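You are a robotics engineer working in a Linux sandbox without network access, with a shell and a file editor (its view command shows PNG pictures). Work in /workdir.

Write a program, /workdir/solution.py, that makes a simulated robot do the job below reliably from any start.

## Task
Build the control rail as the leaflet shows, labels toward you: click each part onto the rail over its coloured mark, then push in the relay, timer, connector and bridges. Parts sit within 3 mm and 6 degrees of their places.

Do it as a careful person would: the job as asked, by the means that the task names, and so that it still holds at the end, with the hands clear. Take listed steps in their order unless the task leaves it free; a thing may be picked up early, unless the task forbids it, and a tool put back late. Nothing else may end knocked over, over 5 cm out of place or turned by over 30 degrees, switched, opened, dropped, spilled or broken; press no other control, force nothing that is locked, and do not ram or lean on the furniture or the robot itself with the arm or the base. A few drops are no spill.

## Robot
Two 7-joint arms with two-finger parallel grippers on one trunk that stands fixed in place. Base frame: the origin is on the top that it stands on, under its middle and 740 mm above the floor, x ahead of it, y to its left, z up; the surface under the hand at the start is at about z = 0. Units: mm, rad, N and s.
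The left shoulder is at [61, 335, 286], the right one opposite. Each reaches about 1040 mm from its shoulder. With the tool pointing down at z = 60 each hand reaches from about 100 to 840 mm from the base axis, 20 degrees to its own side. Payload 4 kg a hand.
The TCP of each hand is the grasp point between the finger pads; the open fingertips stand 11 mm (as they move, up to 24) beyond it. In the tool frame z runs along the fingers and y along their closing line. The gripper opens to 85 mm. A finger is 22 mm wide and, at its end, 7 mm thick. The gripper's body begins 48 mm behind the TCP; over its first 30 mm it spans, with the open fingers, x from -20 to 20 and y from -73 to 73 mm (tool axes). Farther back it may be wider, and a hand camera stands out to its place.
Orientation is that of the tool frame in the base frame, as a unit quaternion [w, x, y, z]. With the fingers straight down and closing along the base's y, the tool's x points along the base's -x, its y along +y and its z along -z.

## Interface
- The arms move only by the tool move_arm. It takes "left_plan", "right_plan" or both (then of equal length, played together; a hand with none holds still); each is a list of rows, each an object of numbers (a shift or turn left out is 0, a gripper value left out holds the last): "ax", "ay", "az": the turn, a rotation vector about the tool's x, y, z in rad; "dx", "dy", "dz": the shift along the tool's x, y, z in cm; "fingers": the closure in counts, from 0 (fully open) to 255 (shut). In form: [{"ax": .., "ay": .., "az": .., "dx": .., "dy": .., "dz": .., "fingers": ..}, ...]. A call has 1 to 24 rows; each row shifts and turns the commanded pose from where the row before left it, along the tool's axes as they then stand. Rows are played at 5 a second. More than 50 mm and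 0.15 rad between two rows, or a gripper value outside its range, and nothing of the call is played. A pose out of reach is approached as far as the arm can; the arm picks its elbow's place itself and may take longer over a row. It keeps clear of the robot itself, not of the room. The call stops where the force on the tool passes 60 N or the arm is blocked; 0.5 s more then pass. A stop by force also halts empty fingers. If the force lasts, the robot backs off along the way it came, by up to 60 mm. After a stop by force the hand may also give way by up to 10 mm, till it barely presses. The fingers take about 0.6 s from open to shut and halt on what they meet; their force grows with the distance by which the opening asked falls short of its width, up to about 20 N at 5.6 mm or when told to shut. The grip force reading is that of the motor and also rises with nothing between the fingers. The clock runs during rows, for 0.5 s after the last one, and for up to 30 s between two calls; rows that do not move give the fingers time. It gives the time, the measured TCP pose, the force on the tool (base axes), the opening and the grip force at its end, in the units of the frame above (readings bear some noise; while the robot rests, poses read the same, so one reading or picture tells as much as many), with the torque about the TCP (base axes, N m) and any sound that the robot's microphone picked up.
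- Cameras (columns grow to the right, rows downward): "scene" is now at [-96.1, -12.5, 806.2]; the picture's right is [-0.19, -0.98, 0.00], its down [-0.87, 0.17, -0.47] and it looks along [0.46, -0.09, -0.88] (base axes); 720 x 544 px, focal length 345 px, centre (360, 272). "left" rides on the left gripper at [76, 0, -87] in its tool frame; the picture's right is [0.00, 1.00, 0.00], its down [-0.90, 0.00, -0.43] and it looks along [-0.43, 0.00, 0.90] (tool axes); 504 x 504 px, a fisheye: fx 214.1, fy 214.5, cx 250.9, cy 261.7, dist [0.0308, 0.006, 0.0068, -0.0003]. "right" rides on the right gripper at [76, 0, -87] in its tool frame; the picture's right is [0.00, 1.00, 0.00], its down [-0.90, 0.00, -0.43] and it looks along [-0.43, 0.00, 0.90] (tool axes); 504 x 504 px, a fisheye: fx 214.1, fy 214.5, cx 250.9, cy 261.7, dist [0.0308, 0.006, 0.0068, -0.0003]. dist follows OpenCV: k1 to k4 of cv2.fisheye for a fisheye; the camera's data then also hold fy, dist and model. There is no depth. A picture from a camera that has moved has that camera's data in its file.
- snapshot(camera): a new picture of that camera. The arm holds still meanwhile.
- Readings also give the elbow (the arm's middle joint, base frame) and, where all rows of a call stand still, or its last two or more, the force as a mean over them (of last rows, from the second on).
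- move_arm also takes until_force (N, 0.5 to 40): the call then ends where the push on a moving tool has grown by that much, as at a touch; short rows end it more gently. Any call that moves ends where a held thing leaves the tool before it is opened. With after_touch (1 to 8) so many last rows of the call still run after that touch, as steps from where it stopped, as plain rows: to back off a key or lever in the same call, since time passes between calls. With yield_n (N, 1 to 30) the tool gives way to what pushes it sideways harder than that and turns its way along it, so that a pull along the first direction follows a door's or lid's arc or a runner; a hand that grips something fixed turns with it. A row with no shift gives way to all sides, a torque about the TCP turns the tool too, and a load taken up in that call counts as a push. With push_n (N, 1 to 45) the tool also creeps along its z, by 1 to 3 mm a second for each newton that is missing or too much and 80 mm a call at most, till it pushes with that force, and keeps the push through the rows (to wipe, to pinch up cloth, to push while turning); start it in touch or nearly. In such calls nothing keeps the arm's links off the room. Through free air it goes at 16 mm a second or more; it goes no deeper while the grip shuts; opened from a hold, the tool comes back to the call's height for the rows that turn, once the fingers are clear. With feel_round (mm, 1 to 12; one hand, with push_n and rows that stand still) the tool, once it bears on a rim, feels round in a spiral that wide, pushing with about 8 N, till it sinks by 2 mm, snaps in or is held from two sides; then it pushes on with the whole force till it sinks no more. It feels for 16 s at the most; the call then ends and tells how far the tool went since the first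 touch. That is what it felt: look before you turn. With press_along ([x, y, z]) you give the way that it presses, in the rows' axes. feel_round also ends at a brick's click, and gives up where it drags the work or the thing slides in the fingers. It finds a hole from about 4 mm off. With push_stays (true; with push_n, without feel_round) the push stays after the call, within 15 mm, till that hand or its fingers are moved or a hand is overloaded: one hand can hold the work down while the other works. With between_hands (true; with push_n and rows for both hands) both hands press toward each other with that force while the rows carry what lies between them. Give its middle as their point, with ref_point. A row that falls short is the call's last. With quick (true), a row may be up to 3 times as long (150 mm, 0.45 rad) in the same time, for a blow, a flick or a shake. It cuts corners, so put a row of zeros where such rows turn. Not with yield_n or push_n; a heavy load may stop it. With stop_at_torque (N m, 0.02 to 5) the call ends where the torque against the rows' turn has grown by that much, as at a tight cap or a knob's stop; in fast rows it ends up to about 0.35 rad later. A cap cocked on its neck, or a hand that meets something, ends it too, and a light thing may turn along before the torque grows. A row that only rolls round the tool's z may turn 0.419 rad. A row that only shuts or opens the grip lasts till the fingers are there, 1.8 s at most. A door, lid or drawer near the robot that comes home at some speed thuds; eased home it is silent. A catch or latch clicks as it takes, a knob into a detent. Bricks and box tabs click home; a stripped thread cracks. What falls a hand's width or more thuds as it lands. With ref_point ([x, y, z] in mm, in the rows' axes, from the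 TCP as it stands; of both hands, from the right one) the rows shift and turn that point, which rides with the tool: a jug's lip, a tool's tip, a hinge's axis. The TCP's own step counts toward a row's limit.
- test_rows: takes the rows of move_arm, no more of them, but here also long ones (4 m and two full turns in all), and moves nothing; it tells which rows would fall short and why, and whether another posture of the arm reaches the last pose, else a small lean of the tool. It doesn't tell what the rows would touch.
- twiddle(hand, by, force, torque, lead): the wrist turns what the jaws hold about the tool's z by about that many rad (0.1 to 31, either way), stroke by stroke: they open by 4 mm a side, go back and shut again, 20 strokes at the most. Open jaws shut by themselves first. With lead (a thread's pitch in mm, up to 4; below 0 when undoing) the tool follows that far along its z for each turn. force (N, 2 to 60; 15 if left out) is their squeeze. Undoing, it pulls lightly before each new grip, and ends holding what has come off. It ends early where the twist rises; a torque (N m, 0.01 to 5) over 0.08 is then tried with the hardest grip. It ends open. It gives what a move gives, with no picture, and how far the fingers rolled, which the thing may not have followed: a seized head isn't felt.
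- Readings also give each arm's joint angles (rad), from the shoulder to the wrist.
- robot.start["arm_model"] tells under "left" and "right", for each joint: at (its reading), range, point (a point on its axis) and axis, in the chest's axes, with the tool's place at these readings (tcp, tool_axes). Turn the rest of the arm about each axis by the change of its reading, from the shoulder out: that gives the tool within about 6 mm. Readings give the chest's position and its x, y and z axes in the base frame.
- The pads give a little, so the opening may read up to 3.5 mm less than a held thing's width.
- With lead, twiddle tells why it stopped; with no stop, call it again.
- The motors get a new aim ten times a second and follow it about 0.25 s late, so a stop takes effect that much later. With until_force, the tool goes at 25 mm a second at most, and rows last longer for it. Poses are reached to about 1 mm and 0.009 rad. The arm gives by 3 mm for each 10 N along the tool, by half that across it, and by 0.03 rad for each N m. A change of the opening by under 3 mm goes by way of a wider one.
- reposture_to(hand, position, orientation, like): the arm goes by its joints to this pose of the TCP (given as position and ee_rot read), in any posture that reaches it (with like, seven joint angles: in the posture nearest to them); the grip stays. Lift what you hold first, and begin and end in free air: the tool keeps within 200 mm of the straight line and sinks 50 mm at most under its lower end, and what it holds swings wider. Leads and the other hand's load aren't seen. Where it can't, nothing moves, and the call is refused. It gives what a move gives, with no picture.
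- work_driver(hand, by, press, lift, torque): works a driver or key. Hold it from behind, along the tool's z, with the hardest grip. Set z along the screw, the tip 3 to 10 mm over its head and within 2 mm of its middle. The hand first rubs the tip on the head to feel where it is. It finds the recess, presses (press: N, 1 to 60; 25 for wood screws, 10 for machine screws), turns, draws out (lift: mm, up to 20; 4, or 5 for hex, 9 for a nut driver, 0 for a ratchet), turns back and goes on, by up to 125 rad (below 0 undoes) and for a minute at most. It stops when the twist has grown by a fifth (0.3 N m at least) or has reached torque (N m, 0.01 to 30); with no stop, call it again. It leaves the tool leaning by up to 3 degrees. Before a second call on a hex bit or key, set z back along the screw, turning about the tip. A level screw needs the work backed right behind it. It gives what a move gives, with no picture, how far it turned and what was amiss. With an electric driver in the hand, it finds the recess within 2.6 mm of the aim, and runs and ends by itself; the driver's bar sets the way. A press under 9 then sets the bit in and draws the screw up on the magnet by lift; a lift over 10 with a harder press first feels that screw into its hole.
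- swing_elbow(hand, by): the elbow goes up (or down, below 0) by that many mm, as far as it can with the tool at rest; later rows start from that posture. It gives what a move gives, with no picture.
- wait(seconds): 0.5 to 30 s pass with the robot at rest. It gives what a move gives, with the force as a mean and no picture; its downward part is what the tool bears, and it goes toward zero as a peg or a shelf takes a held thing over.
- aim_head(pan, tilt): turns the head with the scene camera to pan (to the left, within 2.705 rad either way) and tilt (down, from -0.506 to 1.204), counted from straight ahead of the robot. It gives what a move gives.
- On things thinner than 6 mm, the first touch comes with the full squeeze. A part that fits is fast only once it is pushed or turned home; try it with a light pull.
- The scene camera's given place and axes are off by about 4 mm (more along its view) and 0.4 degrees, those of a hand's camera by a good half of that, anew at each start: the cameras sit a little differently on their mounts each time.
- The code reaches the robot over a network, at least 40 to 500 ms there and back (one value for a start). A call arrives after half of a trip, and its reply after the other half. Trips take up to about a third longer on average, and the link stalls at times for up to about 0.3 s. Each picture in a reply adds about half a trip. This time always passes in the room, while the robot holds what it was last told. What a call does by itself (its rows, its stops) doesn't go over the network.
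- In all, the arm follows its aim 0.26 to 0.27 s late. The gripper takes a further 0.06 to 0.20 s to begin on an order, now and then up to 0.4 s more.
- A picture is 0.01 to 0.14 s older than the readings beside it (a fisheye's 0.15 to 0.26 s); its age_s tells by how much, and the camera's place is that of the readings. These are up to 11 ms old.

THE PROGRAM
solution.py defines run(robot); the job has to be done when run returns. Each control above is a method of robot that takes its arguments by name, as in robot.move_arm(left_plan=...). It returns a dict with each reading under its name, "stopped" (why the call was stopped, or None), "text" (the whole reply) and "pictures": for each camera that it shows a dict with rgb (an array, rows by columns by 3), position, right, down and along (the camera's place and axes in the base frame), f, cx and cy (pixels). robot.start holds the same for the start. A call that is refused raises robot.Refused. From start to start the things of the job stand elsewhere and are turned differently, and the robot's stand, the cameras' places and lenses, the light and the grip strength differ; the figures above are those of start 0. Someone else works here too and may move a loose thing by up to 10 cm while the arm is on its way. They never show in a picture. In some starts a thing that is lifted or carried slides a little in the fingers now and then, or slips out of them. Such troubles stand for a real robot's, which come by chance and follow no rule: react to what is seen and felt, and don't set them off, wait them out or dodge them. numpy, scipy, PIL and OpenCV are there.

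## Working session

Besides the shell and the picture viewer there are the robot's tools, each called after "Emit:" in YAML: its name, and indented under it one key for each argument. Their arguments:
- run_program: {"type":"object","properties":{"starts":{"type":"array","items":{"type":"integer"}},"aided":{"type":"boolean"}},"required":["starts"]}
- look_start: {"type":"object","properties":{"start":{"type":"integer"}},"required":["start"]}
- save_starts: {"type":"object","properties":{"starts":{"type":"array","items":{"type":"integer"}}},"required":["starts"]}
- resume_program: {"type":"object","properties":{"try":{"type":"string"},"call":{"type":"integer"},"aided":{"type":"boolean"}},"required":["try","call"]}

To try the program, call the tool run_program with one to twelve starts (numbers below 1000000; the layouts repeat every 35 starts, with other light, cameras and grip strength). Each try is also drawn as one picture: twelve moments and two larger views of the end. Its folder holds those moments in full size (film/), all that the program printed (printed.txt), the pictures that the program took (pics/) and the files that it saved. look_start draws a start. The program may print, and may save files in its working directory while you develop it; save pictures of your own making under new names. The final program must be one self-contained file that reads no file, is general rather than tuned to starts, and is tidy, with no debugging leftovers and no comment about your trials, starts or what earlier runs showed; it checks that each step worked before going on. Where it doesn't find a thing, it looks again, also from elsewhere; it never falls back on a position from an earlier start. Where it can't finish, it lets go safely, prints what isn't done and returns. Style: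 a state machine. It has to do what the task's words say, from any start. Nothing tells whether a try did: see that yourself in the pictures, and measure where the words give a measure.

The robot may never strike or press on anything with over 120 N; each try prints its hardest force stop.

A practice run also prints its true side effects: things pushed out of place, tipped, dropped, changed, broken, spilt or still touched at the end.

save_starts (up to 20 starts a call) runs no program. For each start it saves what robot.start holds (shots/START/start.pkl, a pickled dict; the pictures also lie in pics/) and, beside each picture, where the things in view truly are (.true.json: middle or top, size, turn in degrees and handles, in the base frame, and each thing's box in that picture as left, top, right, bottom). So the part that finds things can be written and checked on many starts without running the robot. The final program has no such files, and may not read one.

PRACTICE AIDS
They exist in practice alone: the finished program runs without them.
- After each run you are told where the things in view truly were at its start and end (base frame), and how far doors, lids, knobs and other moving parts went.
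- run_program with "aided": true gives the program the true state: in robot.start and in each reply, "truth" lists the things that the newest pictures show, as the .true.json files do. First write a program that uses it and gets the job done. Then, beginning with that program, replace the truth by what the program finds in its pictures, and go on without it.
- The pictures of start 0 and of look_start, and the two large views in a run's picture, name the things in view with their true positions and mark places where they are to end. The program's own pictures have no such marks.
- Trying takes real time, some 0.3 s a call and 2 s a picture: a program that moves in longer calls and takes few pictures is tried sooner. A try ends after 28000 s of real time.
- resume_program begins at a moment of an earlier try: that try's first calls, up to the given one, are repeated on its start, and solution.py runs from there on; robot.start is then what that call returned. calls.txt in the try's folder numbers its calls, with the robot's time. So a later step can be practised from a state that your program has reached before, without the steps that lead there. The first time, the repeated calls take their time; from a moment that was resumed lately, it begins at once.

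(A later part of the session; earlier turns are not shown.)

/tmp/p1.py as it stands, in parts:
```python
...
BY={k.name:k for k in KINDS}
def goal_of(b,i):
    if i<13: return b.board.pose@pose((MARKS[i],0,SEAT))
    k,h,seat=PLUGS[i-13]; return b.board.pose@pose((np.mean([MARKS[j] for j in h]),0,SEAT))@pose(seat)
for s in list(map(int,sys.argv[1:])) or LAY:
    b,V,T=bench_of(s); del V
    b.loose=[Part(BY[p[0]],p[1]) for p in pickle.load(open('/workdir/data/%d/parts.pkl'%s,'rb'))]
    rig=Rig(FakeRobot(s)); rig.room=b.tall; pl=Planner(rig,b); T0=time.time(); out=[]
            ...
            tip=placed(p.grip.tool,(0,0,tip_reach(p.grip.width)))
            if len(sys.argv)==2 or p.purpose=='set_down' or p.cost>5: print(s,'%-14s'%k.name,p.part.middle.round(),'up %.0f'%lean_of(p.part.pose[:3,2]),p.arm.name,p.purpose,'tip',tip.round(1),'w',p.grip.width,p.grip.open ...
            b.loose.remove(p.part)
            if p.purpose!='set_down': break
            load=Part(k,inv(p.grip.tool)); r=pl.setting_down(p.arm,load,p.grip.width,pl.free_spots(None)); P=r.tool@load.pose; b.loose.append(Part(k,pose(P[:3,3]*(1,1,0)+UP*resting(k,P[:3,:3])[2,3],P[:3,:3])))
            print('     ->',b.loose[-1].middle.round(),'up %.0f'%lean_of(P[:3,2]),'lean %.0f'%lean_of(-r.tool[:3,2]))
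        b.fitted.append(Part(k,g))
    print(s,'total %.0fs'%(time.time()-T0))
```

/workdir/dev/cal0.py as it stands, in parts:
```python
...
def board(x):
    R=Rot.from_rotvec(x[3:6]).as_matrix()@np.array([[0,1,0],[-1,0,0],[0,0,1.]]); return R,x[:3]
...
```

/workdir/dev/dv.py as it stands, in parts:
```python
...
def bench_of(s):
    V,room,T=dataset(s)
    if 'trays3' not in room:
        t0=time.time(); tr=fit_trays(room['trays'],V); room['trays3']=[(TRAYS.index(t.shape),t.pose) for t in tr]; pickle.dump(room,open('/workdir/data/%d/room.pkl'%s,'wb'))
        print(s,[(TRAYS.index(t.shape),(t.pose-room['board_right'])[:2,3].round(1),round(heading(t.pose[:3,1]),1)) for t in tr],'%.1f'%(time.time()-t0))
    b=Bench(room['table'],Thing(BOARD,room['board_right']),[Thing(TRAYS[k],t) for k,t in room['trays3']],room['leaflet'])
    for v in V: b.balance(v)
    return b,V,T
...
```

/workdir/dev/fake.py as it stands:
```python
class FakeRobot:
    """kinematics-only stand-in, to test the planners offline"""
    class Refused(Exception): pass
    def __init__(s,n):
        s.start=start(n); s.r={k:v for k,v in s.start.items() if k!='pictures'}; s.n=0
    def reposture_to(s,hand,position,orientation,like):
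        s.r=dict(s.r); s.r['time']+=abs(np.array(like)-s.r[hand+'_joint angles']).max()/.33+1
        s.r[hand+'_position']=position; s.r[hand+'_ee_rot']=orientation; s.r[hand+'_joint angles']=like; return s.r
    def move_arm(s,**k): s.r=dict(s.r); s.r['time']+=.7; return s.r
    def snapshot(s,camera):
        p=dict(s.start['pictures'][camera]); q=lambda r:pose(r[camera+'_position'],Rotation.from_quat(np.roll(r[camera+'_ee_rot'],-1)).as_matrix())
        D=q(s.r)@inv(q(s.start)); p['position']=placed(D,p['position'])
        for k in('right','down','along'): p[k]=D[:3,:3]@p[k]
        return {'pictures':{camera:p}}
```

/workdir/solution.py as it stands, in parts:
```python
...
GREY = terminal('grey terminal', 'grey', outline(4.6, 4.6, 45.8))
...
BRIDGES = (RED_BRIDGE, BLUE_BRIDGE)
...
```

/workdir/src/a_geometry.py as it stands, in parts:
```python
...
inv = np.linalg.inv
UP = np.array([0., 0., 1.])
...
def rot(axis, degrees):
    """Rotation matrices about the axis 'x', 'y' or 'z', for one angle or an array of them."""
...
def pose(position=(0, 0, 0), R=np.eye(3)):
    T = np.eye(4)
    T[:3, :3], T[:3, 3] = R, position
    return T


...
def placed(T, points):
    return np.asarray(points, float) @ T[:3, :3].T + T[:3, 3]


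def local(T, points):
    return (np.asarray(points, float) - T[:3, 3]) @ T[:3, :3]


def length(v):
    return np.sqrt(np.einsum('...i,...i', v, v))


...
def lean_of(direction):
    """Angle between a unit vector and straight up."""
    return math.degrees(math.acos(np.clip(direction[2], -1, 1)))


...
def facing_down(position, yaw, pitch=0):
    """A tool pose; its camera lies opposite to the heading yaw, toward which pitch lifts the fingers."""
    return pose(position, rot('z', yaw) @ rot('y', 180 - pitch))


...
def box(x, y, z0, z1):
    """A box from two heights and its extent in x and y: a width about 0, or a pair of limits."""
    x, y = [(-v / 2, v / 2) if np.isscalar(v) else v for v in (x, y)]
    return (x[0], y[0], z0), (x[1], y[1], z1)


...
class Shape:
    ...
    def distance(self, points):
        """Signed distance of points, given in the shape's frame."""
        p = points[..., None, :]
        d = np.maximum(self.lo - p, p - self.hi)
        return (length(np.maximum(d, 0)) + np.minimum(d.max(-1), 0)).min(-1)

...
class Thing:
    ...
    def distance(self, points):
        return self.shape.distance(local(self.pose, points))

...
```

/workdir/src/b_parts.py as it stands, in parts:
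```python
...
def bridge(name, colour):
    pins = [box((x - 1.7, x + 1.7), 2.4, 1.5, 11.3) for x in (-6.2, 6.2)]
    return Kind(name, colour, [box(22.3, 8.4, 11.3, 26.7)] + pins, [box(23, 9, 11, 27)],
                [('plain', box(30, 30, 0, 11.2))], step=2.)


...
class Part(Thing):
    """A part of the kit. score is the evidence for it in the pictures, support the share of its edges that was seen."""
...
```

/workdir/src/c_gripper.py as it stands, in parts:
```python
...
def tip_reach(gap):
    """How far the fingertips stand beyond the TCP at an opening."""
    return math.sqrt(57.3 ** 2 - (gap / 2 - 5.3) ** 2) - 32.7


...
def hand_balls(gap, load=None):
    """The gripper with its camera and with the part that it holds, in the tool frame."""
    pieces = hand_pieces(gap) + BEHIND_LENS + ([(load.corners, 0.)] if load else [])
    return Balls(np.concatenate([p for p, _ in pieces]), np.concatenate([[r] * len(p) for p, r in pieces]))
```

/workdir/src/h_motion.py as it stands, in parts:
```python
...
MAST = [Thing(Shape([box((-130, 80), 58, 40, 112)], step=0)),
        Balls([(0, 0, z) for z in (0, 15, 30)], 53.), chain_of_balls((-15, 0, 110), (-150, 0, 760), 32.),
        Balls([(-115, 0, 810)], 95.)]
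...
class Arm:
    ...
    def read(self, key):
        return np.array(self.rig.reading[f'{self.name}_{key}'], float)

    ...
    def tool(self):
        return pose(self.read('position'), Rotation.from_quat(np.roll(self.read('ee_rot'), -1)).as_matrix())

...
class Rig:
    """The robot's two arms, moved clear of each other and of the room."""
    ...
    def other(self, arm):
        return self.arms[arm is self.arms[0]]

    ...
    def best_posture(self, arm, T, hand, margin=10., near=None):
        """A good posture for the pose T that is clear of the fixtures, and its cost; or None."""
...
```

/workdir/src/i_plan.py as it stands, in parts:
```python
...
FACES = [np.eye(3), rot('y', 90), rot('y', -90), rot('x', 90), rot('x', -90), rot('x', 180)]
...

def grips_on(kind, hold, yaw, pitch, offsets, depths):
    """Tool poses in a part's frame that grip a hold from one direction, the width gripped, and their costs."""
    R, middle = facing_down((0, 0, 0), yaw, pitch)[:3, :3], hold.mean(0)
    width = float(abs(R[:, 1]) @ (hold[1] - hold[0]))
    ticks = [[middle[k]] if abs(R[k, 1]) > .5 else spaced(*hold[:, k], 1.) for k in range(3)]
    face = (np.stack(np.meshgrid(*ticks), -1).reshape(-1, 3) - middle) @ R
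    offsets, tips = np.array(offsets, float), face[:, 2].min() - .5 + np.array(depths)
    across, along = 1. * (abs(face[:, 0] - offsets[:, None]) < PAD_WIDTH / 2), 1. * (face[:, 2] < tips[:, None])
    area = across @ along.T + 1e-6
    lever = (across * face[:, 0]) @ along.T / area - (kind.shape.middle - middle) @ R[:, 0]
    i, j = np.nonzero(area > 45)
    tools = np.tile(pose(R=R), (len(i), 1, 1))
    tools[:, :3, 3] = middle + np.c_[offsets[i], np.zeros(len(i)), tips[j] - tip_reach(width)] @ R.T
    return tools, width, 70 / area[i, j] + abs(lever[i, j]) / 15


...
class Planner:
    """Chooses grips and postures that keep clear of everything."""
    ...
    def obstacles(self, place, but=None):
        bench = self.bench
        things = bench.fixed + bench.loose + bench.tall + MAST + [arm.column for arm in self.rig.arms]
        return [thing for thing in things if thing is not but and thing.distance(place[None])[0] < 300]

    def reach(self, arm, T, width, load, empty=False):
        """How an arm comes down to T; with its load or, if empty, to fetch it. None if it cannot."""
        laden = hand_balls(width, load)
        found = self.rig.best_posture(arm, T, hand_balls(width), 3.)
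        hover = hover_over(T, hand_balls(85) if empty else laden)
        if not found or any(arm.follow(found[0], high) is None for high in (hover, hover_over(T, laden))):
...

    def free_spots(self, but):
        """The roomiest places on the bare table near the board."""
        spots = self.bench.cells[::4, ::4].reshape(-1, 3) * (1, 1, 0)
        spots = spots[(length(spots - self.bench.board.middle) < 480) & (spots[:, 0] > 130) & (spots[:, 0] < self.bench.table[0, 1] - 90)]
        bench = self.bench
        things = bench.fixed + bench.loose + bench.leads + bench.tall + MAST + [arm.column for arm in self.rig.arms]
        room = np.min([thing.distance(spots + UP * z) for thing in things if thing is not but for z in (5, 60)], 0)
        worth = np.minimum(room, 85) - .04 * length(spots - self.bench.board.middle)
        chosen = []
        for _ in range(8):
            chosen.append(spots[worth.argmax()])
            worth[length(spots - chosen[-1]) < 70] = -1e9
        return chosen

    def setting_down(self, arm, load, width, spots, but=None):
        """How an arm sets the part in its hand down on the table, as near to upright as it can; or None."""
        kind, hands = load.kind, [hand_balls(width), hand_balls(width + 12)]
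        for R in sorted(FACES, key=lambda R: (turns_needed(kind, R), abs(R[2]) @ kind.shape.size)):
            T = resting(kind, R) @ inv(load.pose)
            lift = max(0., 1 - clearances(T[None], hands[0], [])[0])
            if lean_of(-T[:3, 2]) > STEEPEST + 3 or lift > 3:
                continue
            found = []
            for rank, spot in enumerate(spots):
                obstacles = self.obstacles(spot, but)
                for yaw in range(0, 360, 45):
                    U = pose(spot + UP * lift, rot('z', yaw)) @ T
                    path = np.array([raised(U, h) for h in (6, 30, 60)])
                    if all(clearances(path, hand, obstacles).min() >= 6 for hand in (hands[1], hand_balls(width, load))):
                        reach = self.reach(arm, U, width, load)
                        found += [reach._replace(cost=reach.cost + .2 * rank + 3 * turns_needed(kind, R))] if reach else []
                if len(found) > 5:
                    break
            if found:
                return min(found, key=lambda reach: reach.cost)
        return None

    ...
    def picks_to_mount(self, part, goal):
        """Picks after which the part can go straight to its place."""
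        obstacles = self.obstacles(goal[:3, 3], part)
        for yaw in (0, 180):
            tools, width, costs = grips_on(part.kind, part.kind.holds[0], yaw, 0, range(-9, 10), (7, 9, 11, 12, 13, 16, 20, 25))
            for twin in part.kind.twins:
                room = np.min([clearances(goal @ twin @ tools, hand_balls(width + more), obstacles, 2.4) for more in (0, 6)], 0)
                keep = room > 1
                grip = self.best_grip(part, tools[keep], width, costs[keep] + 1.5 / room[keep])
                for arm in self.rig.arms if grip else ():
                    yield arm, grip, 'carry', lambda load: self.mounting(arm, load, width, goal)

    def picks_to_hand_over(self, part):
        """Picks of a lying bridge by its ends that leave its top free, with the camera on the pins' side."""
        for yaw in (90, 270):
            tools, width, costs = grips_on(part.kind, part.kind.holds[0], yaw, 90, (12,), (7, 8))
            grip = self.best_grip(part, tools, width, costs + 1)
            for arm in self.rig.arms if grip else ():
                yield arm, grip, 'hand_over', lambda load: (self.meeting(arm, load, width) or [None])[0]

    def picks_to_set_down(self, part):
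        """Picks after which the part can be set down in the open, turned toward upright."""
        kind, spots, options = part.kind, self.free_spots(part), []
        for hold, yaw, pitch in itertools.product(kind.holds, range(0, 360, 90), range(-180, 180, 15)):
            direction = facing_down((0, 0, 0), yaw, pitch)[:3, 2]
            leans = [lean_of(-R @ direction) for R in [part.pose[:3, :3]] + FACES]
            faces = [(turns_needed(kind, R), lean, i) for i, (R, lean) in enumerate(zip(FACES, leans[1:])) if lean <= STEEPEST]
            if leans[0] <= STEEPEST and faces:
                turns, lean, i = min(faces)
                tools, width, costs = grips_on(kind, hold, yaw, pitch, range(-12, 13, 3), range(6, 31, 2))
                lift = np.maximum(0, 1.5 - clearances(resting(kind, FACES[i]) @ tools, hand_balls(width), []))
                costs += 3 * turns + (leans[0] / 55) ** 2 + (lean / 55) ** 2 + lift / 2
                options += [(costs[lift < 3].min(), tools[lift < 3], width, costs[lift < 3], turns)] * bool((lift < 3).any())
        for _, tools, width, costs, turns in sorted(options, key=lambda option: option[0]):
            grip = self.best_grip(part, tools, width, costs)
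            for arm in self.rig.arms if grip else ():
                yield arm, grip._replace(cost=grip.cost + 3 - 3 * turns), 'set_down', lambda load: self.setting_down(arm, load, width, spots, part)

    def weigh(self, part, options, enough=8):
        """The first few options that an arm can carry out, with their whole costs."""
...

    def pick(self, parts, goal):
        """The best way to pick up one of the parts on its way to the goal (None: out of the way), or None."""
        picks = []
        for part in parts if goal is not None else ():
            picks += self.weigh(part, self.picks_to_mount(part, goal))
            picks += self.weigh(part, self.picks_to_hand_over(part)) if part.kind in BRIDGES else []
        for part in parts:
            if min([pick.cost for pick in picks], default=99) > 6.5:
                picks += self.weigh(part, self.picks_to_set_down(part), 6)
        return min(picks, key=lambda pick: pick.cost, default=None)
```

```bash
cd /workdir; cat > /tmp/ed.py <<'E'
def sub(f,a,b,n=1):
    f='/workdir/src/'+f if '/' not in f else f
    t=open(f).read(); assert t.count(a)==n,(f,a[:60],t.count(a)); open(f,'w').write(t.replace(a,b))
E
python - <<'E'
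exec(open('/tmp/ed.py').read())
sub('i_plan.py','''                options += [(costs[lift < 3].min(), tools[lift < 3], width, costs[lift < 3], turns)] * bool((lift < 3).any())
''','''                if (lift < 3).any():
                    options.append((costs[lift < 3].min(), tools[lift < 3], width, costs[lift < 3], turns))
''')
E
python /tmp/p1.py 0 | tail -9;  python /tmp/p1.py
```

```text
0 connector      [ 170. -254.   13.] up 0 left carry tip [ 0.  0. 13.] w 10.000000000000004 25.000000000000004 lean 0 cost 1.5 0.4 2.3 1.4s
0 red bridge     [204.  43.   4.] up 90 right hand_over tip [-0.  -2.5  7. ] w 23.0 38.0 lean 0 cost 3.1 0.1 4.3 0.6s
0 red bridge     [ 221. -128.    4.] up 90 left set_down tip [-0.  -1.5 22. ] w 23.0 30.0 lean 0 cost 5.1 0.1 5.3 4.5s
     -> [161. -73.   4.] up 90 lean 0
0 red bridge     [161. -73.   4.] up 90 left hand_over tip [-0.  -2.5  7. ] w 23.0 38.0 lean 0 cost 3.1 0.2 4.4 0.4s
0 blue bridge    [297. 100.   4.] up 90 left set_down tip [-0.  -1.5 16. ] w 23.0 30.0 lean 0 cost 5.9 0.3 6.3 2.3s
     -> [161. -73.   4.] up 90 lean 0
0 blue bridge    [161. -73.   4.] up 90 left hand_over tip [-0.  -2.5  7. ] w 23.0 38.0 lean 0 cost 3.1 0.2 4.4 0.4s
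0 total 27s
0 end stop       [550. 191.  19.] up 0 left set_down tip [-0.  -0.2 17.1] w 10.000000000000002 25.0 lean 15 cost 4.0 0.1 4.2 3.5s
     -> [161. -53.  19.] up 0 lean 15
0 relay          [ 130. -267.   18.] up 0 left set_down tip [-1.7  0.   9.1] w 29.0 44.0 lean 30 cost 4.5 0.1 4.6 4.5s
     -> [161. -53.  18.] up 0 lean 30
0 red bridge     [ 221. -128.    4.] up 90 left set_down tip [-0.  -1.5 22. ] w 23.0 30.0 lean 0 cost 5.1 0.1 5.3 4.2s
     -> [161. -73.   4.] up 90 lean 0
0 blue bridge    [297. 100.   4.] up 90 left set_down tip [-0.  -1.5 16. ] w 23.0 30.0 lean 0 cost 5.9 0.3 6.3 2.2s
     -> [161. -73.   4.] up 90 lean 0
0 total 26s
2 breaker        [ 231. -462.   31.] up 0 left set_down tip [12.4 -0.  17.5] w 56.0 71.0 lean 30 cost 4.5 0.2 4.7 2.0s
     -> [ 430. -349.   31.] up 0 lean 30
2 grey terminal  [ 62. 436.  23.] up 0 left set_down tip [ 0.   6.5 31.7] w 12.000000000000007 27.000000000000007 lean 30 cost 4.5 0.7 5.4 3.5s
     -> [ 430. -269.   23.] up 0 lean 30
2 green terminal [148. 479.  23.] up 0 left set_down tip [-0.  -6.5 31.7] w 12.000000000000002 27.0 lean 30 cost 4.5 0.5 5.2 2.9s
     -> [ 430. -269.   23.] up 0 lean 30
2 end stop       [255. 484.  19.] up 0 left set_down tip [ 0.   0.2 17.1] w 10.000000000000005 25.000000000000007 lean 15 cost 4.0 0.3 4.4 2.8s
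     -> [ 430. -269.   19.] up 0 lean 15
2 relay          [65. 46. 18.] up 0 right set_down tip [8.6 0.  9.6] w 29.0 36.0 lean 45 cost 8.6 0.2 12.1 4.8s
     -> [ 430. -269.    8.] up 90 lean 45
2 relay          [ 430. -269.    8.] up 90 left set_down tip [-6.  0. 18.] w 29.0 44.0 lean 0 cost 3.9 0.1 7.1 3.5s
     -> [ 430. -269.    8.] up 90 lean 0
2 relay          [ 430. -269.    8.] up 90 left set_down tip [-6.  0. 18.] w 29.0 44.0 lean 0 cost 3.9 0.1 7.1 4.0s
     -> [ 430. -269.    8.] up 90 lean 0
2 relay          [ 430. -269.    8.] up 90 left set_down tip [-6.  0. 18.] w 29.0 44.0 lean 0 cost 3.9 0.1 7.1 5.2s
     -> [ 430. -269.    8.] up 90 lean 0
2 connector      [ -11. -260.   13.] up 0 left set_down tip [2.2 0.  4.8] w 10.0 25.0 lean 15 cost 4.0 0.4 4.5 3.6s
     -> [ 530. -229.   13.] up 0 lean 15
2 red bridge     [293. 308.  16.] up 30 right set_down tip [ 0.   6.3 11.9] w 23.0 38.0 lean 2 cost 6.3 0.1 6.7 2.7s
     -> [ 530. -229.    4.] up 90 lean 60
2 red bridge     [ 530. -229.    4.] up 90 right set_down tip [-0.  -1.5 22. ] w 23.0 38.0 lean 0 cost 4.7 0.1 4.8 2.8s
     -> [ 530. -229.    4.] up 90 lean 0
2 red bridge NO PLAN [(array([120., -64.,   4.]), 90)]
2 total 50s
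3 power supply   [ 569. -335.   28.] up 0 right set_down tip [-0.  -0.3 32.2] w 40.00000000000001 55.00000000000001 lean 15 cost 4.0 0.1 4.3 3.5s
     -> [ 524. -377.   28.] up 0 lean 15
3 grey terminal  [567. 213.  23.] up 0 left set_down tip [-0. -0. 28.] w 12.000000000000007 27.000000000000007 lean 0 cost 3.9 0.2 4.2 3.8s
     -> [164. -77.  23.] up 0 lean 0
3 red bridge     [241. 395.   4.] up 90 right set_down tip [-0.  -0.1 12.8] w 23.0 38.0 lean 15 cost 5.1 0.8 6.0 4.5s
     -> [164. -77.   4.] up 90 lean 15
3 red bridge     [ 87. 255.   4.] up 90 right set_down tip [-0.  -0.1 12.8] w 23.0 38.0 lean 15 cost 5.1 0.3 5.5 2.8s
     -> [164. -77.   4.] up 90 lean 15
3 total 27s
5 black socket   [ 148. -292.   14.] up 0 right set_down tip [-0.  -0.5 15.3] w 22.00000000000001 37.000000000000014 lean 60 cost 6.3 0.4 7.2 5.3s
     -> [598.  35.  14.] up 0 lean 60
5 grey terminal  [128.   9.  23.] up 0 left set_down tip [-0. -0. 11.] w 12.000000000000009 27.000000000000007 lean 0 cost 3.9 0.2 4.2 1.8s
     -> [ 158. -185.   23.] up 0 lean 0
5 connector      [ 188. -401.   13.] up 0 left set_down tip [-2.2  0.   4.8] w 10.000000000000004 25.000000000000004 lean 15 cost 4.0 0.3 4.3 5.8s
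     -> [ 158. -165.   13.] up 0 lean 15
5 red bridge     [316. 238.   4.] up 90 right set_down tip [-0.  -0.1 12.8] w 23.0 38.0 lean 15 cost 5.1 0.2 5.6 2.3s
     -> [158. -85.   4.] up 90 lean 15
5 red bridge     [409.  84.  16.] up 31 left set_down tip [-0.  -0.5 22. ] w 23.0 30.0 lean 44 cost 6.5 0.1 6.7 1.6s
     -> [ 158. -165.    4.] up 90 lean 15
5 total 28s
8 timer          [ 175. -405.   18.] up 0 right set_down tip [8.4 0.  9.6] w 29.0 44.0 lean 45 cost 5.2 0.1 5.5 5.1s
     -> [ 161. -171.   18.] up 0 lean 45
8 total 15s
10 breaker        [ 150. -260.   31.] up 0 left set_down tip [ 0.  0. 10.] w 18.000000000000004 33.0 lean 0 cost 3.8 0.3 4.2 1.5s
     -> [ 155. -113.   31.] up 0 lean 0
10 black socket   [ 490. -369.   11.] up 90 right set_down tip [ 0.4 -0.  11.3] w 56.0 71.0 lean 30 cost 5.4 0.1 6.1 2.6s
     -> [ 155. -193.   14.] up 0 lean 60
10 green terminal [280. 356.  23.] up 0 right set_down tip [-0.  -5.3  8.2] w 12.000000000000004 27.000000000000004 lean 15 cost 4.0 0.2 4.4 5.0s
     -> [155. -73.  23.] up 0 lean 15
10 timer          [ 173. -387.   18.] up 0 right set_down tip [-1.7  0.   9.1] w 29.0 44.0 lean 30 cost 4.5 0.7 5.4 3.7s
     -> [155. -73.  18.] up 0 lean 30
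10 red bridge     [310. 252.  16.] up 28 left set_down tip [-0.  -1.3 24.9] w 23.0 38.0 lean 48 cost 6.9 0.5 7.5 1.8s
     -> [155. -73.   4.] up 90 lean 15
10 total 25s
13 grey terminal  [174. 368.  23.] up 0 right set_down tip [9.  0.  5.9] w 52.0 67.0 lean 15 cost 4.1 0.3 4.7 2.1s
     -> [ 535. -371.   23.] up 0 lean 15
13 green terminal [133. 286.  23.] up 0 right set_down tip [3.2 0.  4.4] w 52.0 67.0 lean 15 cost 4.1 0.2 4.7 2.8s
     -> [ 535. -371.   23.] up 0 lean 15
13 red bridge NO PLAN [(array([112., -22.,   4.]), 90)]
13 total 14s
19 teal socket    [ 147. -308.   14.] up 0 left set_down tip [-2.7  0.  10.3] w 56.0 71.0 lean 30 cost 4.5 0.1 4.7 4.3s
     -> [ 149. -221.   14.] up 0 lean 30
19 total 16s
21 breaker        [ 147. -268.   31.] up 0 left set_down tip [ 0.   4.1 17.4] w 18.000000000000004 33.0 lean 15 cost 4.0 0.3 4.6 2.6s
     -> [ 141. -183.   31.] up 0 lean 15
21 black socket   [ 161. -355.   14.] up 0 right set_down tip [ 0.   2.5 10.7] w 22.000000000000004 37.0 lean 30 cost 4.5 0.8 8.4 3.0s
     -> [161. 177.  28.] up 90 lean 60
21 black socket   [161. 177.  28.] up 90 right set_down tip [ -0.  -14.9  16.9] w 22.00000000000001 37.000000000000014 lean 60 cost 6.3 0.3 6.6 3.1s
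     -> [161. 177.  14.] up 0 lean 30
21 grey terminal  [159. 385.  23.] up 0 right set_down tip [-0.  -6.5 31.7] w 12.000000000000007 27.000000000000007 lean 30 cost 4.5 0.1 4.8 3.7s
     -> [161. 177.  23.] up 0 lean 30
21 red bridge     [392. 392.  17.] up 31 right set_down tip [-0.  -1.3 24.9] w 23.0 38.0 lean 44 cost 6.7 0.3 7.1 1.6s
     -> [161.  57.   4.] up 90 lean 15
21 blue bridge    [241. 461.   4.] up 90 left set_down tip [ 0.   1.1 21.8] w 23.0 38.0 lean 15 cost 5.1 0.7 5.9 2.8s
     -> [161.  57.   4.] up 90 lean 15
21 total 28s
22 breaker        [ 222. -362.   31.] up 0 left set_down tip [-0.  -4.1 17.4] w 18.000000000000004 33.0 lean 15 cost 4.0 0.1 4.3 2.9s
     -> [532. 164.  31.] up 0 lean 15
22 black socket   [ 122. -467.   14.] up 0 right set_down tip [5.1 0.  9.9] w 56.0 71.0 lean 45 cost 5.2 0.2 5.6 4.4s
     -> [ 152. -476.   14.] up 0 lean 45
22 black socket   [ 152. -476.   14.] up 0 right set_down tip [-0.  -2.5 10.7] w 22.000000000000004 37.0 lean 30 cost 4.5 0.6 5.4 3.6s
     -> [152.  84.  14.] up 0 lean 30
22 connector      [ 161. -385.   13.] up 0 right set_down tip [-2.5  0.   8.7] w 10.000000000000004 25.000000000000004 lean 30 cost 4.4 0.8 5.5 3.3s
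     -> [ 152. -176.   13.] up 0 lean 30
22 total 25s
23 power supply   [ 110. -485.   28.] up 0 right set_down tip [-3.3  0.  30.8] w 56.0 71.0 lean 30 cost 4.5 0.7 5.4 3.1s
     -> [ 132. -552.   28.] up 0 lean 30
23 power supply   [ 132. -552.   28.] up 0 right set_down tip [ 0.2  0.  30.2] w 56.0 71.0 lean 15 cost 4.0 0.5 4.7 2.4s
     -> [532. 188.  28.] up 0 lean 15
23 black socket   [ 169. -429.   14.] up 0 right set_down tip [-0.2  0.  10.6] w 56.0 71.0 lean 45 cost 5.3 0.2 5.6 3.9s
     -> [ 132. -452.   14.] up 0 lean 45
23 black socket   [ 132. -452.   14.] up 0 left set_down tip [-0.  -2.5 10.7] w 22.000000000000004 37.0 lean 30 cost 4.5 0.1 4.7 4.4s
     -> [ 132. -452.   14.] up 0 lean 30
23 black socket   [ 132. -452.   14.] up 0 left set_down tip [-0.  -2.5 10.7] w 22.000000000000004 37.0 lean 30 cost 4.5 0.1 4.7 4.3s
     -> [ 132. -452.   14.] up 0 lean 30
23 black socket   [ 132. -452.   14.] up 0 left set_down tip [-0.  -2.5 10.7] w 22.000000000000004 37.0 lean 30 cost 4.5 0.1 4.7 4.3s
     -> [ 132. -452.   14.] up 0 lean 30
23 connector      [ 142. -267.   13.] up 0 left set_down tip [7.  0.  4.4] w 10.0 25.0 lean 15 cost 4.4 0.1 4.6 4.5s
     -> [ 172. -232.   13.] up 0 lean 15
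23 red bridge     [313.  10.  10.] up 126 left set_down tip [ 0.   5.4 26.3] w 23.0 38.0 lean 9 cost 6.5 0.2 6.8 4.9s
     -> [ 172. -232.    4.] up 90 lean 45
23 total 44s
26 breaker        [ 133. -254.   31.] up 0 left set_down tip [-8.2  0.  13.4] w 56.0 71.0 lean 15 cost 4.0 0.2 4.4 3.4s
     -> [155. -76.  31.] up 0 lean 15
26 grey terminal  [322. 352.   6.] up 90 left set_down tip [-2.3  0.  14.6] w 52.0 67.0 lean 45 cost 5.7 0.4 6.2 2.9s
     -> [155. -76.  23.] up 0 lean 45
26 total 17s
27 teal socket    [ 221. -479.   14.] up 0 right set_down tip [ 2.3 -0.   6.6] w 56.0 71.0 lean 15 cost 4.0 0.6 4.9 4.6s
     -> [158. -80.  14.] up 0 lean 15
27 grey terminal  [ 69. 226.  23.] up 0 right set_down tip [-0.  -8.9 14.8] w 12.000000000000004 27.000000000000004 lean 15 cost 4.8 0.3 5.2 4.0s
     -> [158. -80.  23.] up 0 lean 15
27 grey terminal  [ 68. 226.  23.] up 0 right set_down tip [ 0.   4.9 14. ] w 12.000000000000004 27.000000000000004 lean 30 cost 4.5 0.5 5.1 4.3s
     -> [158. -80.  23.] up 0 lean 30
27 timer          [ 290. -362.   22.] up 0 right set_down tip [ 0.   0.3 17.1] w 16.0 31.0 lean 15 cost 4.0 0.4 4.5 4.8s
     -> [158. -80.  18.] up 0 lean 15
27 connector      [ 138. -354.   13.] up 0 right set_down tip [ 2.8 -0.  11.4] w 10.000000000000004 25.000000000000004 lean 60 cost 6.3 0.8 7.6 3.5s
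     -> [138. 100.  13.] up 0 lean 60
27 red bridge     [196. 375.   4.] up 90 left set_down tip [ 0.   2.8 13.7] w 23.0 38.0 lean 30 cost 5.7 0.6 6.4 2.8s
     -> [158. -80.   4.] up 90 lean 30
27 red bridge     [398. 288.  16.] up 31 left set_down tip [-0.  -1.5 28. ] w 23.0 38.0 lean 59 cost 6.5 0.3 6.9 1.6s
     -> [158. -80.   4.] up 90 lean 0
27 total 37s
30 power supply   [  22. -101.   28.] up 0 left set_down tip [-0. -0. 26.] w 40.00000000000001 55.00000000000001 lean 0 cost 3.8 0.1 4.0 1.1s
     -> [ 558. -128.   28.] up 0 lean 0
30 grey terminal  [382. 334.   6.] up 90 left set_down tip [-3.9  0.  37.3] w 36.0 51.0 lean 30 cost 7.7 0.2 8.0 3.3s
     -> [538. 472.  23.] up 0 lean 60
30 blue terminal  [145. 385.  23.] up 0 left set_down tip [-11.8   0.   17.4] w 52.0 67.0 lean 45 cost 5.4 0.5 6.2 4.9s
     -> [538. 472.  23.] up 0 lean 45
30 green terminal [139. 495.  23.] up 0 right set_down tip [-0.  -6.5 31.7] w 12.000000000000007 27.000000000000007 lean 30 cost 4.5 0.1 5.0 2.6s
     -> [ 558. -128.   23.] up 0 lean 30
30 relay          [142. -25.  18.] up 0 left set_down tip [-0. -0. 12.] w 16.000000000000004 31.000000000000004 lean 0 cost 3.8 0.3 4.1 4.3s
     -> [498. 472.  18.] up 0 lean 0
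30 relay          [498. 472.  18.] up 0 left set_down tip [-0.  -2.3  9.3] w 16.0 31.0 lean 15 cost 3.9 0.3 4.3 2.6s
     -> [498. 472.  18.] up 0 lean 15
30 relay          [498. 472.  18.] up 0 left set_down tip [-0.  -2.3  9.3] w 16.0 31.0 lean 15 cost 3.9 0.1 4.1 1.9s
     -> [498. 472.  18.] up 0 lean 15
30 relay          [498. 472.  18.] up 0 left set_down tip [-0.  -2.3  9.3] w 16.0 31.0 lean 15 cost 3.9 0.1 4.1 1.9s
     -> [498. 472.  18.] up 0 lean 15
30 red bridge     [142. 561.   4.] up 90 left set_down tip [-0.  -0.1 12.8] w 23.0 38.0 lean 15 cost 5.1 0.3 5.5 2.0s
     -> [ 498. -128.    4.] up 90 lean 15
30 red bridge     [ 62. 573.   4.] up 90 left set_down tip [-0.  -0.1 12.8] w 23.0 38.0 lean 15 cost 5.1 0.3 5.5 1.8s
     -> [ 498. -128.    4.] up 90 lean 15
30 blue bridge NO PLAN [(array([140., 285.,   4.]), 90)]
30 total 37s
31 black socket   [ 272. -366.   14.] up 0 left set_down tip [-2.8  0.   4.7] w 56.0 71.0 lean 15 cost 4.0 0.1 4.2 4.3s
     -> [ 155. -162.   14.] up 0 lean 15
31 teal socket    [ 506. -313.   11.] up 90 right set_down tip [ 0.4 -0.  11.3] w 56.0 71.0 lean 30 cost 5.4 0.2 6.0 2.0s
     -> [ 155. -162.   14.] up 0 lean 60
31 grey terminal  [214. 526.  23.] up 0 left set_down tip [0.  5.3 8.2] w 12.000000000000009 27.000000000000007 lean 15 cost 4.0 0.6 4.8 2.7s
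     -> [ 155. -162.   23.] up 0 lean 15
31 blue terminal  [205. 389.  23.] up 0 right set_down tip [-0.  -5.3  8.2] w 12.000000000000004 27.000000000000004 lean 15 cost 4.0 0.1 4.4 3.1s
     -> [ 635. -162.   23.] up 0 lean 15
31 red bridge NO PLAN [(array([467., 312.,   4.]), 90)]
31 blue bridge    [413. 407.  16.] up 32 right set_down tip [-0.  -1.3 24.9] w 23.0 38.0 lean 43 cost 6.8 0.2 7.1 1.6s
     -> [155.  78.   4.] up 90 lean 15
31 total 24s
```

```bash
cd /workdir; python - <<'E'
exec(open('/tmp/ed.py').read())
sub('b_parts.py','''+ pins, [box(23, 9, 11, 27)],''','''+ pins, [box(23, 9, 11, 27), box(17, 7, 0, 27)],''')
sub('i_plan.py','''def grips_on(kind, hold, yaw, pitch, offsets, depths):
    """Tool poses in a part's frame that grip a hold from one direction, the width gripped, and their costs."""
    R, middle = facing_down((0, 0, 0), yaw, pitch)[:3, :3], hold.mean(0)
    width = float(abs(R[:, 1]) @ (hold[1] - hold[0]))
''','''def grips_on(kind, hold, R, offsets, depths):
    """Tool poses in a part's frame that grip a hold with the tool turned by R; the width gripped; their costs."""
    middle, width = hold.mean(0), round(abs(R[:, 1]) @ (hold[1] - hold[0]))
''')
sub('i_plan.py','''grips_on(part.kind, part.kind.holds[0], yaw, 0, range(-9, 10), (7, 9, 11, 12, 13, 16, 20, 25))''',
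'''grips_on(part.kind, part.kind.holds[0], rot('z', yaw) @ rot('y', 180), range(-9, 10),
                                           (7, 9, 11, 12, 13, 16, 20, 24))''')
sub('i_plan.py','''by its ends that leave its top free, with the camera on the pins' side."""
        for yaw in (90, 270):
            tools, width, costs = grips_on(part.kind, part.kind.holds[0], yaw, 90, (12,), (7, 8))
''','''by its ends that leave its top free."""
        for yaw, pitch in itertools.product((90, 270), (90, -90)):
            R = rot('z', yaw) @ rot('y', pitch)
            tools, width, costs = grips_on(part.kind, part.kind.holds[0], R, [-12 * R[2, 0]], (7, 8))
''')
sub('i_plan.py','''        for hold, yaw, pitch in itertools.product(kind.holds, range(0, 360, 90), range(-180, 180, 15)):
            direction = facing_down((0, 0, 0), yaw, pitch)[:3, 2]
            leans = [lean_of(-R @ direction) for R in [part.pose[:3, :3]] + FACES]
''','''        closings = [*rot('z', [0, 90, 180, 270]), *rot('x', [90, -90])]
        for hold, closing, pitch in itertools.product(kind.holds, closings, range(0, 360, 15)):
            turn = closing @ rot('y', pitch)
            leans = [lean_of(-R @ turn[:, 2]) for R in [part.pose[:3, :3]] + FACES]
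''')
sub('i_plan.py','grips_on(kind, hold, yaw, pitch, range(-12, 13, 3), range(6, 31, 2))','grips_on(kind, hold, turn, range(-12, 13, 3), np.arange(6, 28, 1.5))')
sub('i_plan.py','''.min() >= 6 for hand''','''.min() > 5.5 for hand''')
sub('i_plan.py','''        spots = self.bench.cells[::4, ::4].reshape(-1, 3) * (1, 1, 0)
        spots = spots[(length(spots - self.bench.board.middle) < 480) & (spots[:, 0] > 130) & (spots[:, 0] < self.bench.table[0, 1] - 90)]
        bench = self.bench
        things = bench.fixed + bench.loose + bench.leads + bench.tall + MAST + [arm.column for arm in self.rig.arms]
        room = np.min([thing.distance(spots + UP * z) for thing in things if thing is not but for z in (5, 60)], 0)
        worth = np.minimum(room, 85) - .04 * length(spots - self.bench.board.middle)
''','''        bench = self.bench
        spots = bench.cells[::3, ::3].reshape(-1, 3) * (1, 1, 0)
        spans = np.sort([length((spots - arm.shoulder)[:, :2]) for arm in self.rig.arms], 0)
        spots = spots[(spans[0] > 310) & (spans[0] < 620) & (spots[:, 0] > 100) & (abs(spots[:, 1]) < bench.table[1, 1] - 100)]
        things = [thing for thing in bench.fixed + bench.loose + bench.leads if thing is not but]
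        room = np.min([thing.shape.hull.distance(local(thing.pose, spots + UP * 10)) for thing in things]
                      + [thing.distance(spots + UP * z) - 40 for thing in bench.tall + MAST for z in (10, 70)], 0)
        worth = np.minimum(room, 65) - .04 * length(spots - bench.board.middle)
''')
E
sed -i "s/^            if len(sys.argv)==2 or p.purpose=='set_down' or p.cost>5: print/            if len(sys.argv)==2 or (n and p.purpose=='set_down') or p.cost>7: print/; s/^            print('     ->'.*/            out.append(k.name[:5])/; s/print(s,'total %.0fs'%(time.time()-T0))/print(s,'total %.0fs'%(time.time()-T0),out)/" /tmp/p1.py
python /tmp/p1.py 0 2 3 5 8 10 13 19 > /tmp/o1 & python /tmp/p1.py 21 22 23 26 27 30 31 > /tmp/o2; wait; cat /tmp/o1 /tmp/o2
```

```text
0 total 25s ['end s', 'relay', 'red b', 'blue ']
2 relay          [65. 46. 18.] up 0 right set_down tip [11.1  0.  13.2] w 29 36 lean 30 cost 7.3 0.1 7.4 5.5s
2 red bridge     [293. 308.  16.] up 30 right set_down tip [ 0.   6.3 11.9] w 23 38 lean 2 cost 6.3 0.1 7.0 3.5s
2 total 41s ['break', 'grey ', 'green', 'end s', 'relay', 'conne', 'red b', 'red b']
3 total 40s ['power', 'grey ', 'red b', 'red b']
5 total 43s ['black', 'grey ', 'conne', 'red b', 'red b']
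8 total 28s ['timer']
10 red bridge     [310. 252.  16.] up 28 left set_down tip [-0.  -1.3 24.9] w 23 38 lean 48 cost 6.9 0.5 7.5 4.5s
10 total 42s ['break', 'black', 'green', 'timer', 'red b']
13 total 30s ['grey ', 'green', 'red b']
19 total 31s ['teal ']
21 red bridge     [392. 392.  17.] up 31 left set_down tip [-0.  -1.3 24.9] w 23 38 lean 44 cost 6.7 0.2 7.1 1.9s
21 total 28s ['break', 'black', 'grey ', 'red b', 'blue ']
22 total 22s ['break', 'black', 'conne']
23 total 39s ['power', 'black', 'conne', 'red b']
26 total 29s ['break', 'grey ']
27 red bridge     [398. 288.  16.] up 31 left set_down tip [-0.  -1.5 28. ] w 23 38 lean 59 cost 6.5 0.4 7.2 3.3s
27 total 49s ['teal ', 'grey ', 'grey ', 'timer', 'conne', 'red b', 'red b']
30 grey terminal  [382. 334.   6.] up 90 left set_down tip [-1.1  0.  39.1] w 36 51 lean 30 cost 7.2 0.2 7.5 3.9s
30 relay          [468. 502.  18.] up 0 left set_down tip [0. 0. 9.] w 16 31 lean 0 cost 3.8 0.0 3.9 2.2s
30 relay          [468. 502.  18.] up 0 left set_down tip [0. 0. 9.] w 16 31 lean 0 cost 3.8 0.0 3.9 2.2s
30 relay          [468. 502.  18.] up 0 left set_down tip [0. 0. 9.] w 16 31 lean 0 cost 3.8 0.0 3.9 2.2s
30 total 59s ['power', 'grey ', 'blue ', 'green', 'relay', 'relay', 'relay', 'relay', 'red b', 'red b', 'blue ']
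31 blue bridge    [413. 407.  16.] up 32 right set_down tip [-0.  -1.3 24.9] w 23 38 lean 43 cost 6.8 0.2 7.1 3.4s
31 total 41s ['black', 'teal ', 'grey ', 'blue ', 'red b', 'blue ']
```

```bash
cd /workdir; python - <<'E'
exec(open('/tmp/ed.py').read())
sub('i_plan.py','''    def free_spots(self, but):
        """The roomiest places on the bare table near the board."""
        bench = self.bench
        spots = bench.cells[::3, ::3].reshape(-1, 3) * (1, 1, 0)
        spans = np.sort([length((spots - arm.shoulder)[:, :2]) for arm in self.rig.arms], 0)
        spots = spots[(spans[0] > 310) & (spans[0] < 620) & (spots[:, 0] > 100) & (abs(spots[:, 1]) < bench.table[1, 1] - 100)]
''','''    def fetchers(self, kind, goal):
        """The arms by which a part gets to its place: those that reach it or, for a bridge, hand it to one that does."""
        able = [arm for arm in self.rig.arms
                if any(self.rig.best_posture(arm, goal @ facing_down(UP * 60, yaw), hand_balls(40)) for yaw in (0, 180))]
        return [self.rig.other(arm) for arm in able] if kind in BRIDGES else able

    def free_spots(self, arm, fetchers, but):
        """The roomiest places on the bare table that an arm and one of the fetchers reach."""
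        bench = self.bench
        spots = bench.cells[4:-4:3, 4:-4:3].reshape(-1, 3) * (1, 1, 0)
        easy = {arm: abs(length((spots - arm.shoulder)[:, :2]) - 485) < 175 for arm in self.rig.arms}
        spots = spots[easy[arm] & np.any([easy[other] for other in fetchers or [arm]], 0) & (spots[:, 0] > 100)]
''')
sub('i_plan.py','''    def setting_down(self, arm, load, width, spots, but=None):''','''    def setting_down(self, arm, load, width, goal, but=None):''')
sub('i_plan.py','''hand_balls(width + 12)]
''','''hand_balls(width + 12)]
        spots = self.free_spots(arm, self.fetchers(kind, goal), but)
''')
sub('i_plan.py','''    def picks_to_hand_over(self, part):''','''    def picks_to_hand_over(self, part, goal):''')
sub('i_plan.py','''            for arm in self.rig.arms if grip else ():
                yield arm, grip, 'hand_over',''','''            for arm in self.fetchers(part.kind, goal) if grip else ():
                yield arm, grip, 'hand_over',''')
sub('i_plan.py','def picks_to_set_down(self, part):','def picks_to_set_down(self, part, goal):')
sub('i_plan.py','kind, spots, options = part.kind, self.free_spots(part), []','kind, options = part.kind, []')
sub('i_plan.py','self.setting_down(arm, load, width, spots, part)','self.setting_down(arm, load, width, goal, part)')
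sub('i_plan.py','''    def pick(self, parts, goal):
        """The best way to pick up one of the parts on its way to the goal (None: out of the way), or None."""
        picks = []
        for part in parts if goal is not None else ():
            picks += self.weigh(part, self.picks_to_mount(part, goal))
            picks += self.weigh(part, self.picks_to_hand_over(part)) if part.kind in BRIDGES else []
        for part in parts:
            if min([pick.cost for pick in picks], default=99) > 6.5:
                picks += self.weigh(part, self.picks_to_set_down(part), 6)
''','''    def pick(self, parts, goal, aside=False):
        """The best way to pick up one of the parts for the goal or, with aside, to take it out of the way; or None."""
        picks = []
        for part in () if aside else parts:
            picks += self.weigh(part, self.picks_to_mount(part, goal))
            picks += self.weigh(part, self.picks_to_hand_over(part, goal)) if part.kind in BRIDGES else []
        for part in parts:
            if min([pick.cost for pick in picks], default=99) > 6.5:
                picks += self.weigh(part, self.picks_to_set_down(part, goal), 6)
''')
E
sed -i "s/pl.free_spots(None))/g)/" /tmp/p1.py;  python /tmp/p1.py 30 2 | grep -v "cost 7"
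```

```text
30 grey terminal  [382. 334.   6.] up 90 left set_down tip [ 4.5  0.  25.5] w 52 67 lean 0 cost 4.1 0.4 7.6 3.1s
30 grey terminal  [ 113. -138.    6.] up 90 left set_down tip [ 4.5  0.  25.5] w 52 67 lean 0 cost 4.1 0.1 7.3 3.1s
30 grey terminal  [ 113. -138.    6.] up 90 left set_down tip [ 4.5  0.  25.5] w 52 67 lean 0 cost 4.1 0.1 7.3 3.1s
30 grey terminal  [ 113. -138.    6.] up 90 left set_down tip [ 4.5  0.  25.5] w 52 67 lean 0 cost 4.1 0.1 7.3 3.1s
30 total 57s ['power', 'grey ', 'grey ', 'grey ', 'grey ', 'blue ', 'green', 'relay', 'red b', 'red b', 'blue ']
2 red bridge     [293. 308.  16.] up 30 right set_down tip [ 0.   6.3 11.9] w 23 38 lean 2 cost 6.3 0.1 7.0 5.2s
2 total 59s ['break', 'grey ', 'green', 'end s', 'relay', 'conne', 'red b', 'red b']
```

```bash
cd /workdir; cat > /tmp/p2.py <<'E'
src=open('/tmp/p1.py').read(); exec(src[:src.index('for s in')])
s=30; b,V,T=bench_of(s); del V
b.loose=[Part(BY[p[0]],p[1]) for p in pickle.load(open('/workdir/data/%d/parts.pkl'%s,'rb'))]
rig=Rig(FakeRobot(s)); rig.room=b.tall; pl=Planner(rig,b)
part=[q for q in b.loose if q.kind is GREY and lean_of(q.pose[:3,2])>80][0]; g=goal_of(b,7)
print(b.board.pose[:3,3],b.table,[a.name for a in pl.fetchers(GREY,g)])
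for a in rig.arms: print(np.array(pl.free_spots(a,pl.fetchers(GREY,g),part))[:,:2].round().tolist())
for n,(arm,grip,purpose,onward) in enumerate(pl.picks_to_set_down(part,g)):
    load=Part(GREY,inv(grip.tool)); r=pl.reach(arm,part.pose@grip.tool,grip.width,load,True); t=r and onward(load)
    print(arm.name,placed(grip.tool,(0,0,tip_reach(grip.width))).round(1),grip.width,'%.1f'%grip.cost,round(lean_of(-(part.pose@grip.tool)[:3,2])),bool(r),t and (t.tool[:3,3].round(),round(t.cost,1),round(lean_of(-t.tool[:3,2]))))
    if n>12: break
E
python /tmp/p2.py
```

```text
[260.52 175.     0.  ] [[-117.   681. ]
 [-442.9  790.1]] ['left', 'right']
[[113.0, -138.0], [113.0, -213.0], [473.0, -183.0], [158.0, -273.0], [233.0, 642.0], [233.0, -288.0], [158.0, 642.0], [518.0, 582.0]]
[[143.0, 102.0], [518.0, -153.0], [473.0, -213.0], [428.0, -273.0], [563.0, -213.0], [518.0, -273.0], [473.0, -333.0], [113.0, 222.0]]
left [-2.7  0.  10.7] 52 6.0 45 False None
right [-2.7  0.  10.7] 52 6.0 45 False None
left [-1.1  0.  39.1] 36 7.2 30 True (array([218., 657.,  51.]), np.float64(1.0), 60)
right [-1.1  0.  39.1] 36 7.2 30 True (array([ 473., -312.,   51.]), np.float64(1.4), 60)
left [ 4.5  0.  25.5] 52 4.1 0 True (array([ 111., -140.,   22.]), np.float64(3.1), 0)
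right [ 4.5  0.  25.5] 52 4.1 0 False None
left [ 4.5 -0.  25.5] 52 4.1 0 True (array([ 116., -138.,   22.]), np.float64(3.1), 0)
right [ 4.5 -0.  25.5] 52 4.1 0 False None
left [ 1.6 -0.  26.2] 52 4.3 15 True (array([ 111., -138.,   24.]), np.float64(3.1), 15)
right [ 1.6 -0.  26.2] 52 4.3 15 False None
left [ 1.6  0.  26.2] 52 4.3 15 True (array([ 115., -138.,   24.]), np.float64(3.1), 15)
right [ 1.6  0.  26.2] 52 4.3 15 False None
left [ 1.1  0.  22.4] 52 4.4 15 True (array([ 108., -138.,   25.]), np.float64(3.1), 15)
right [ 1.1  0.  22.4] 52 4.4 15 True (array([148., 102.,  25.]), np.float64(3.1), 15)
```

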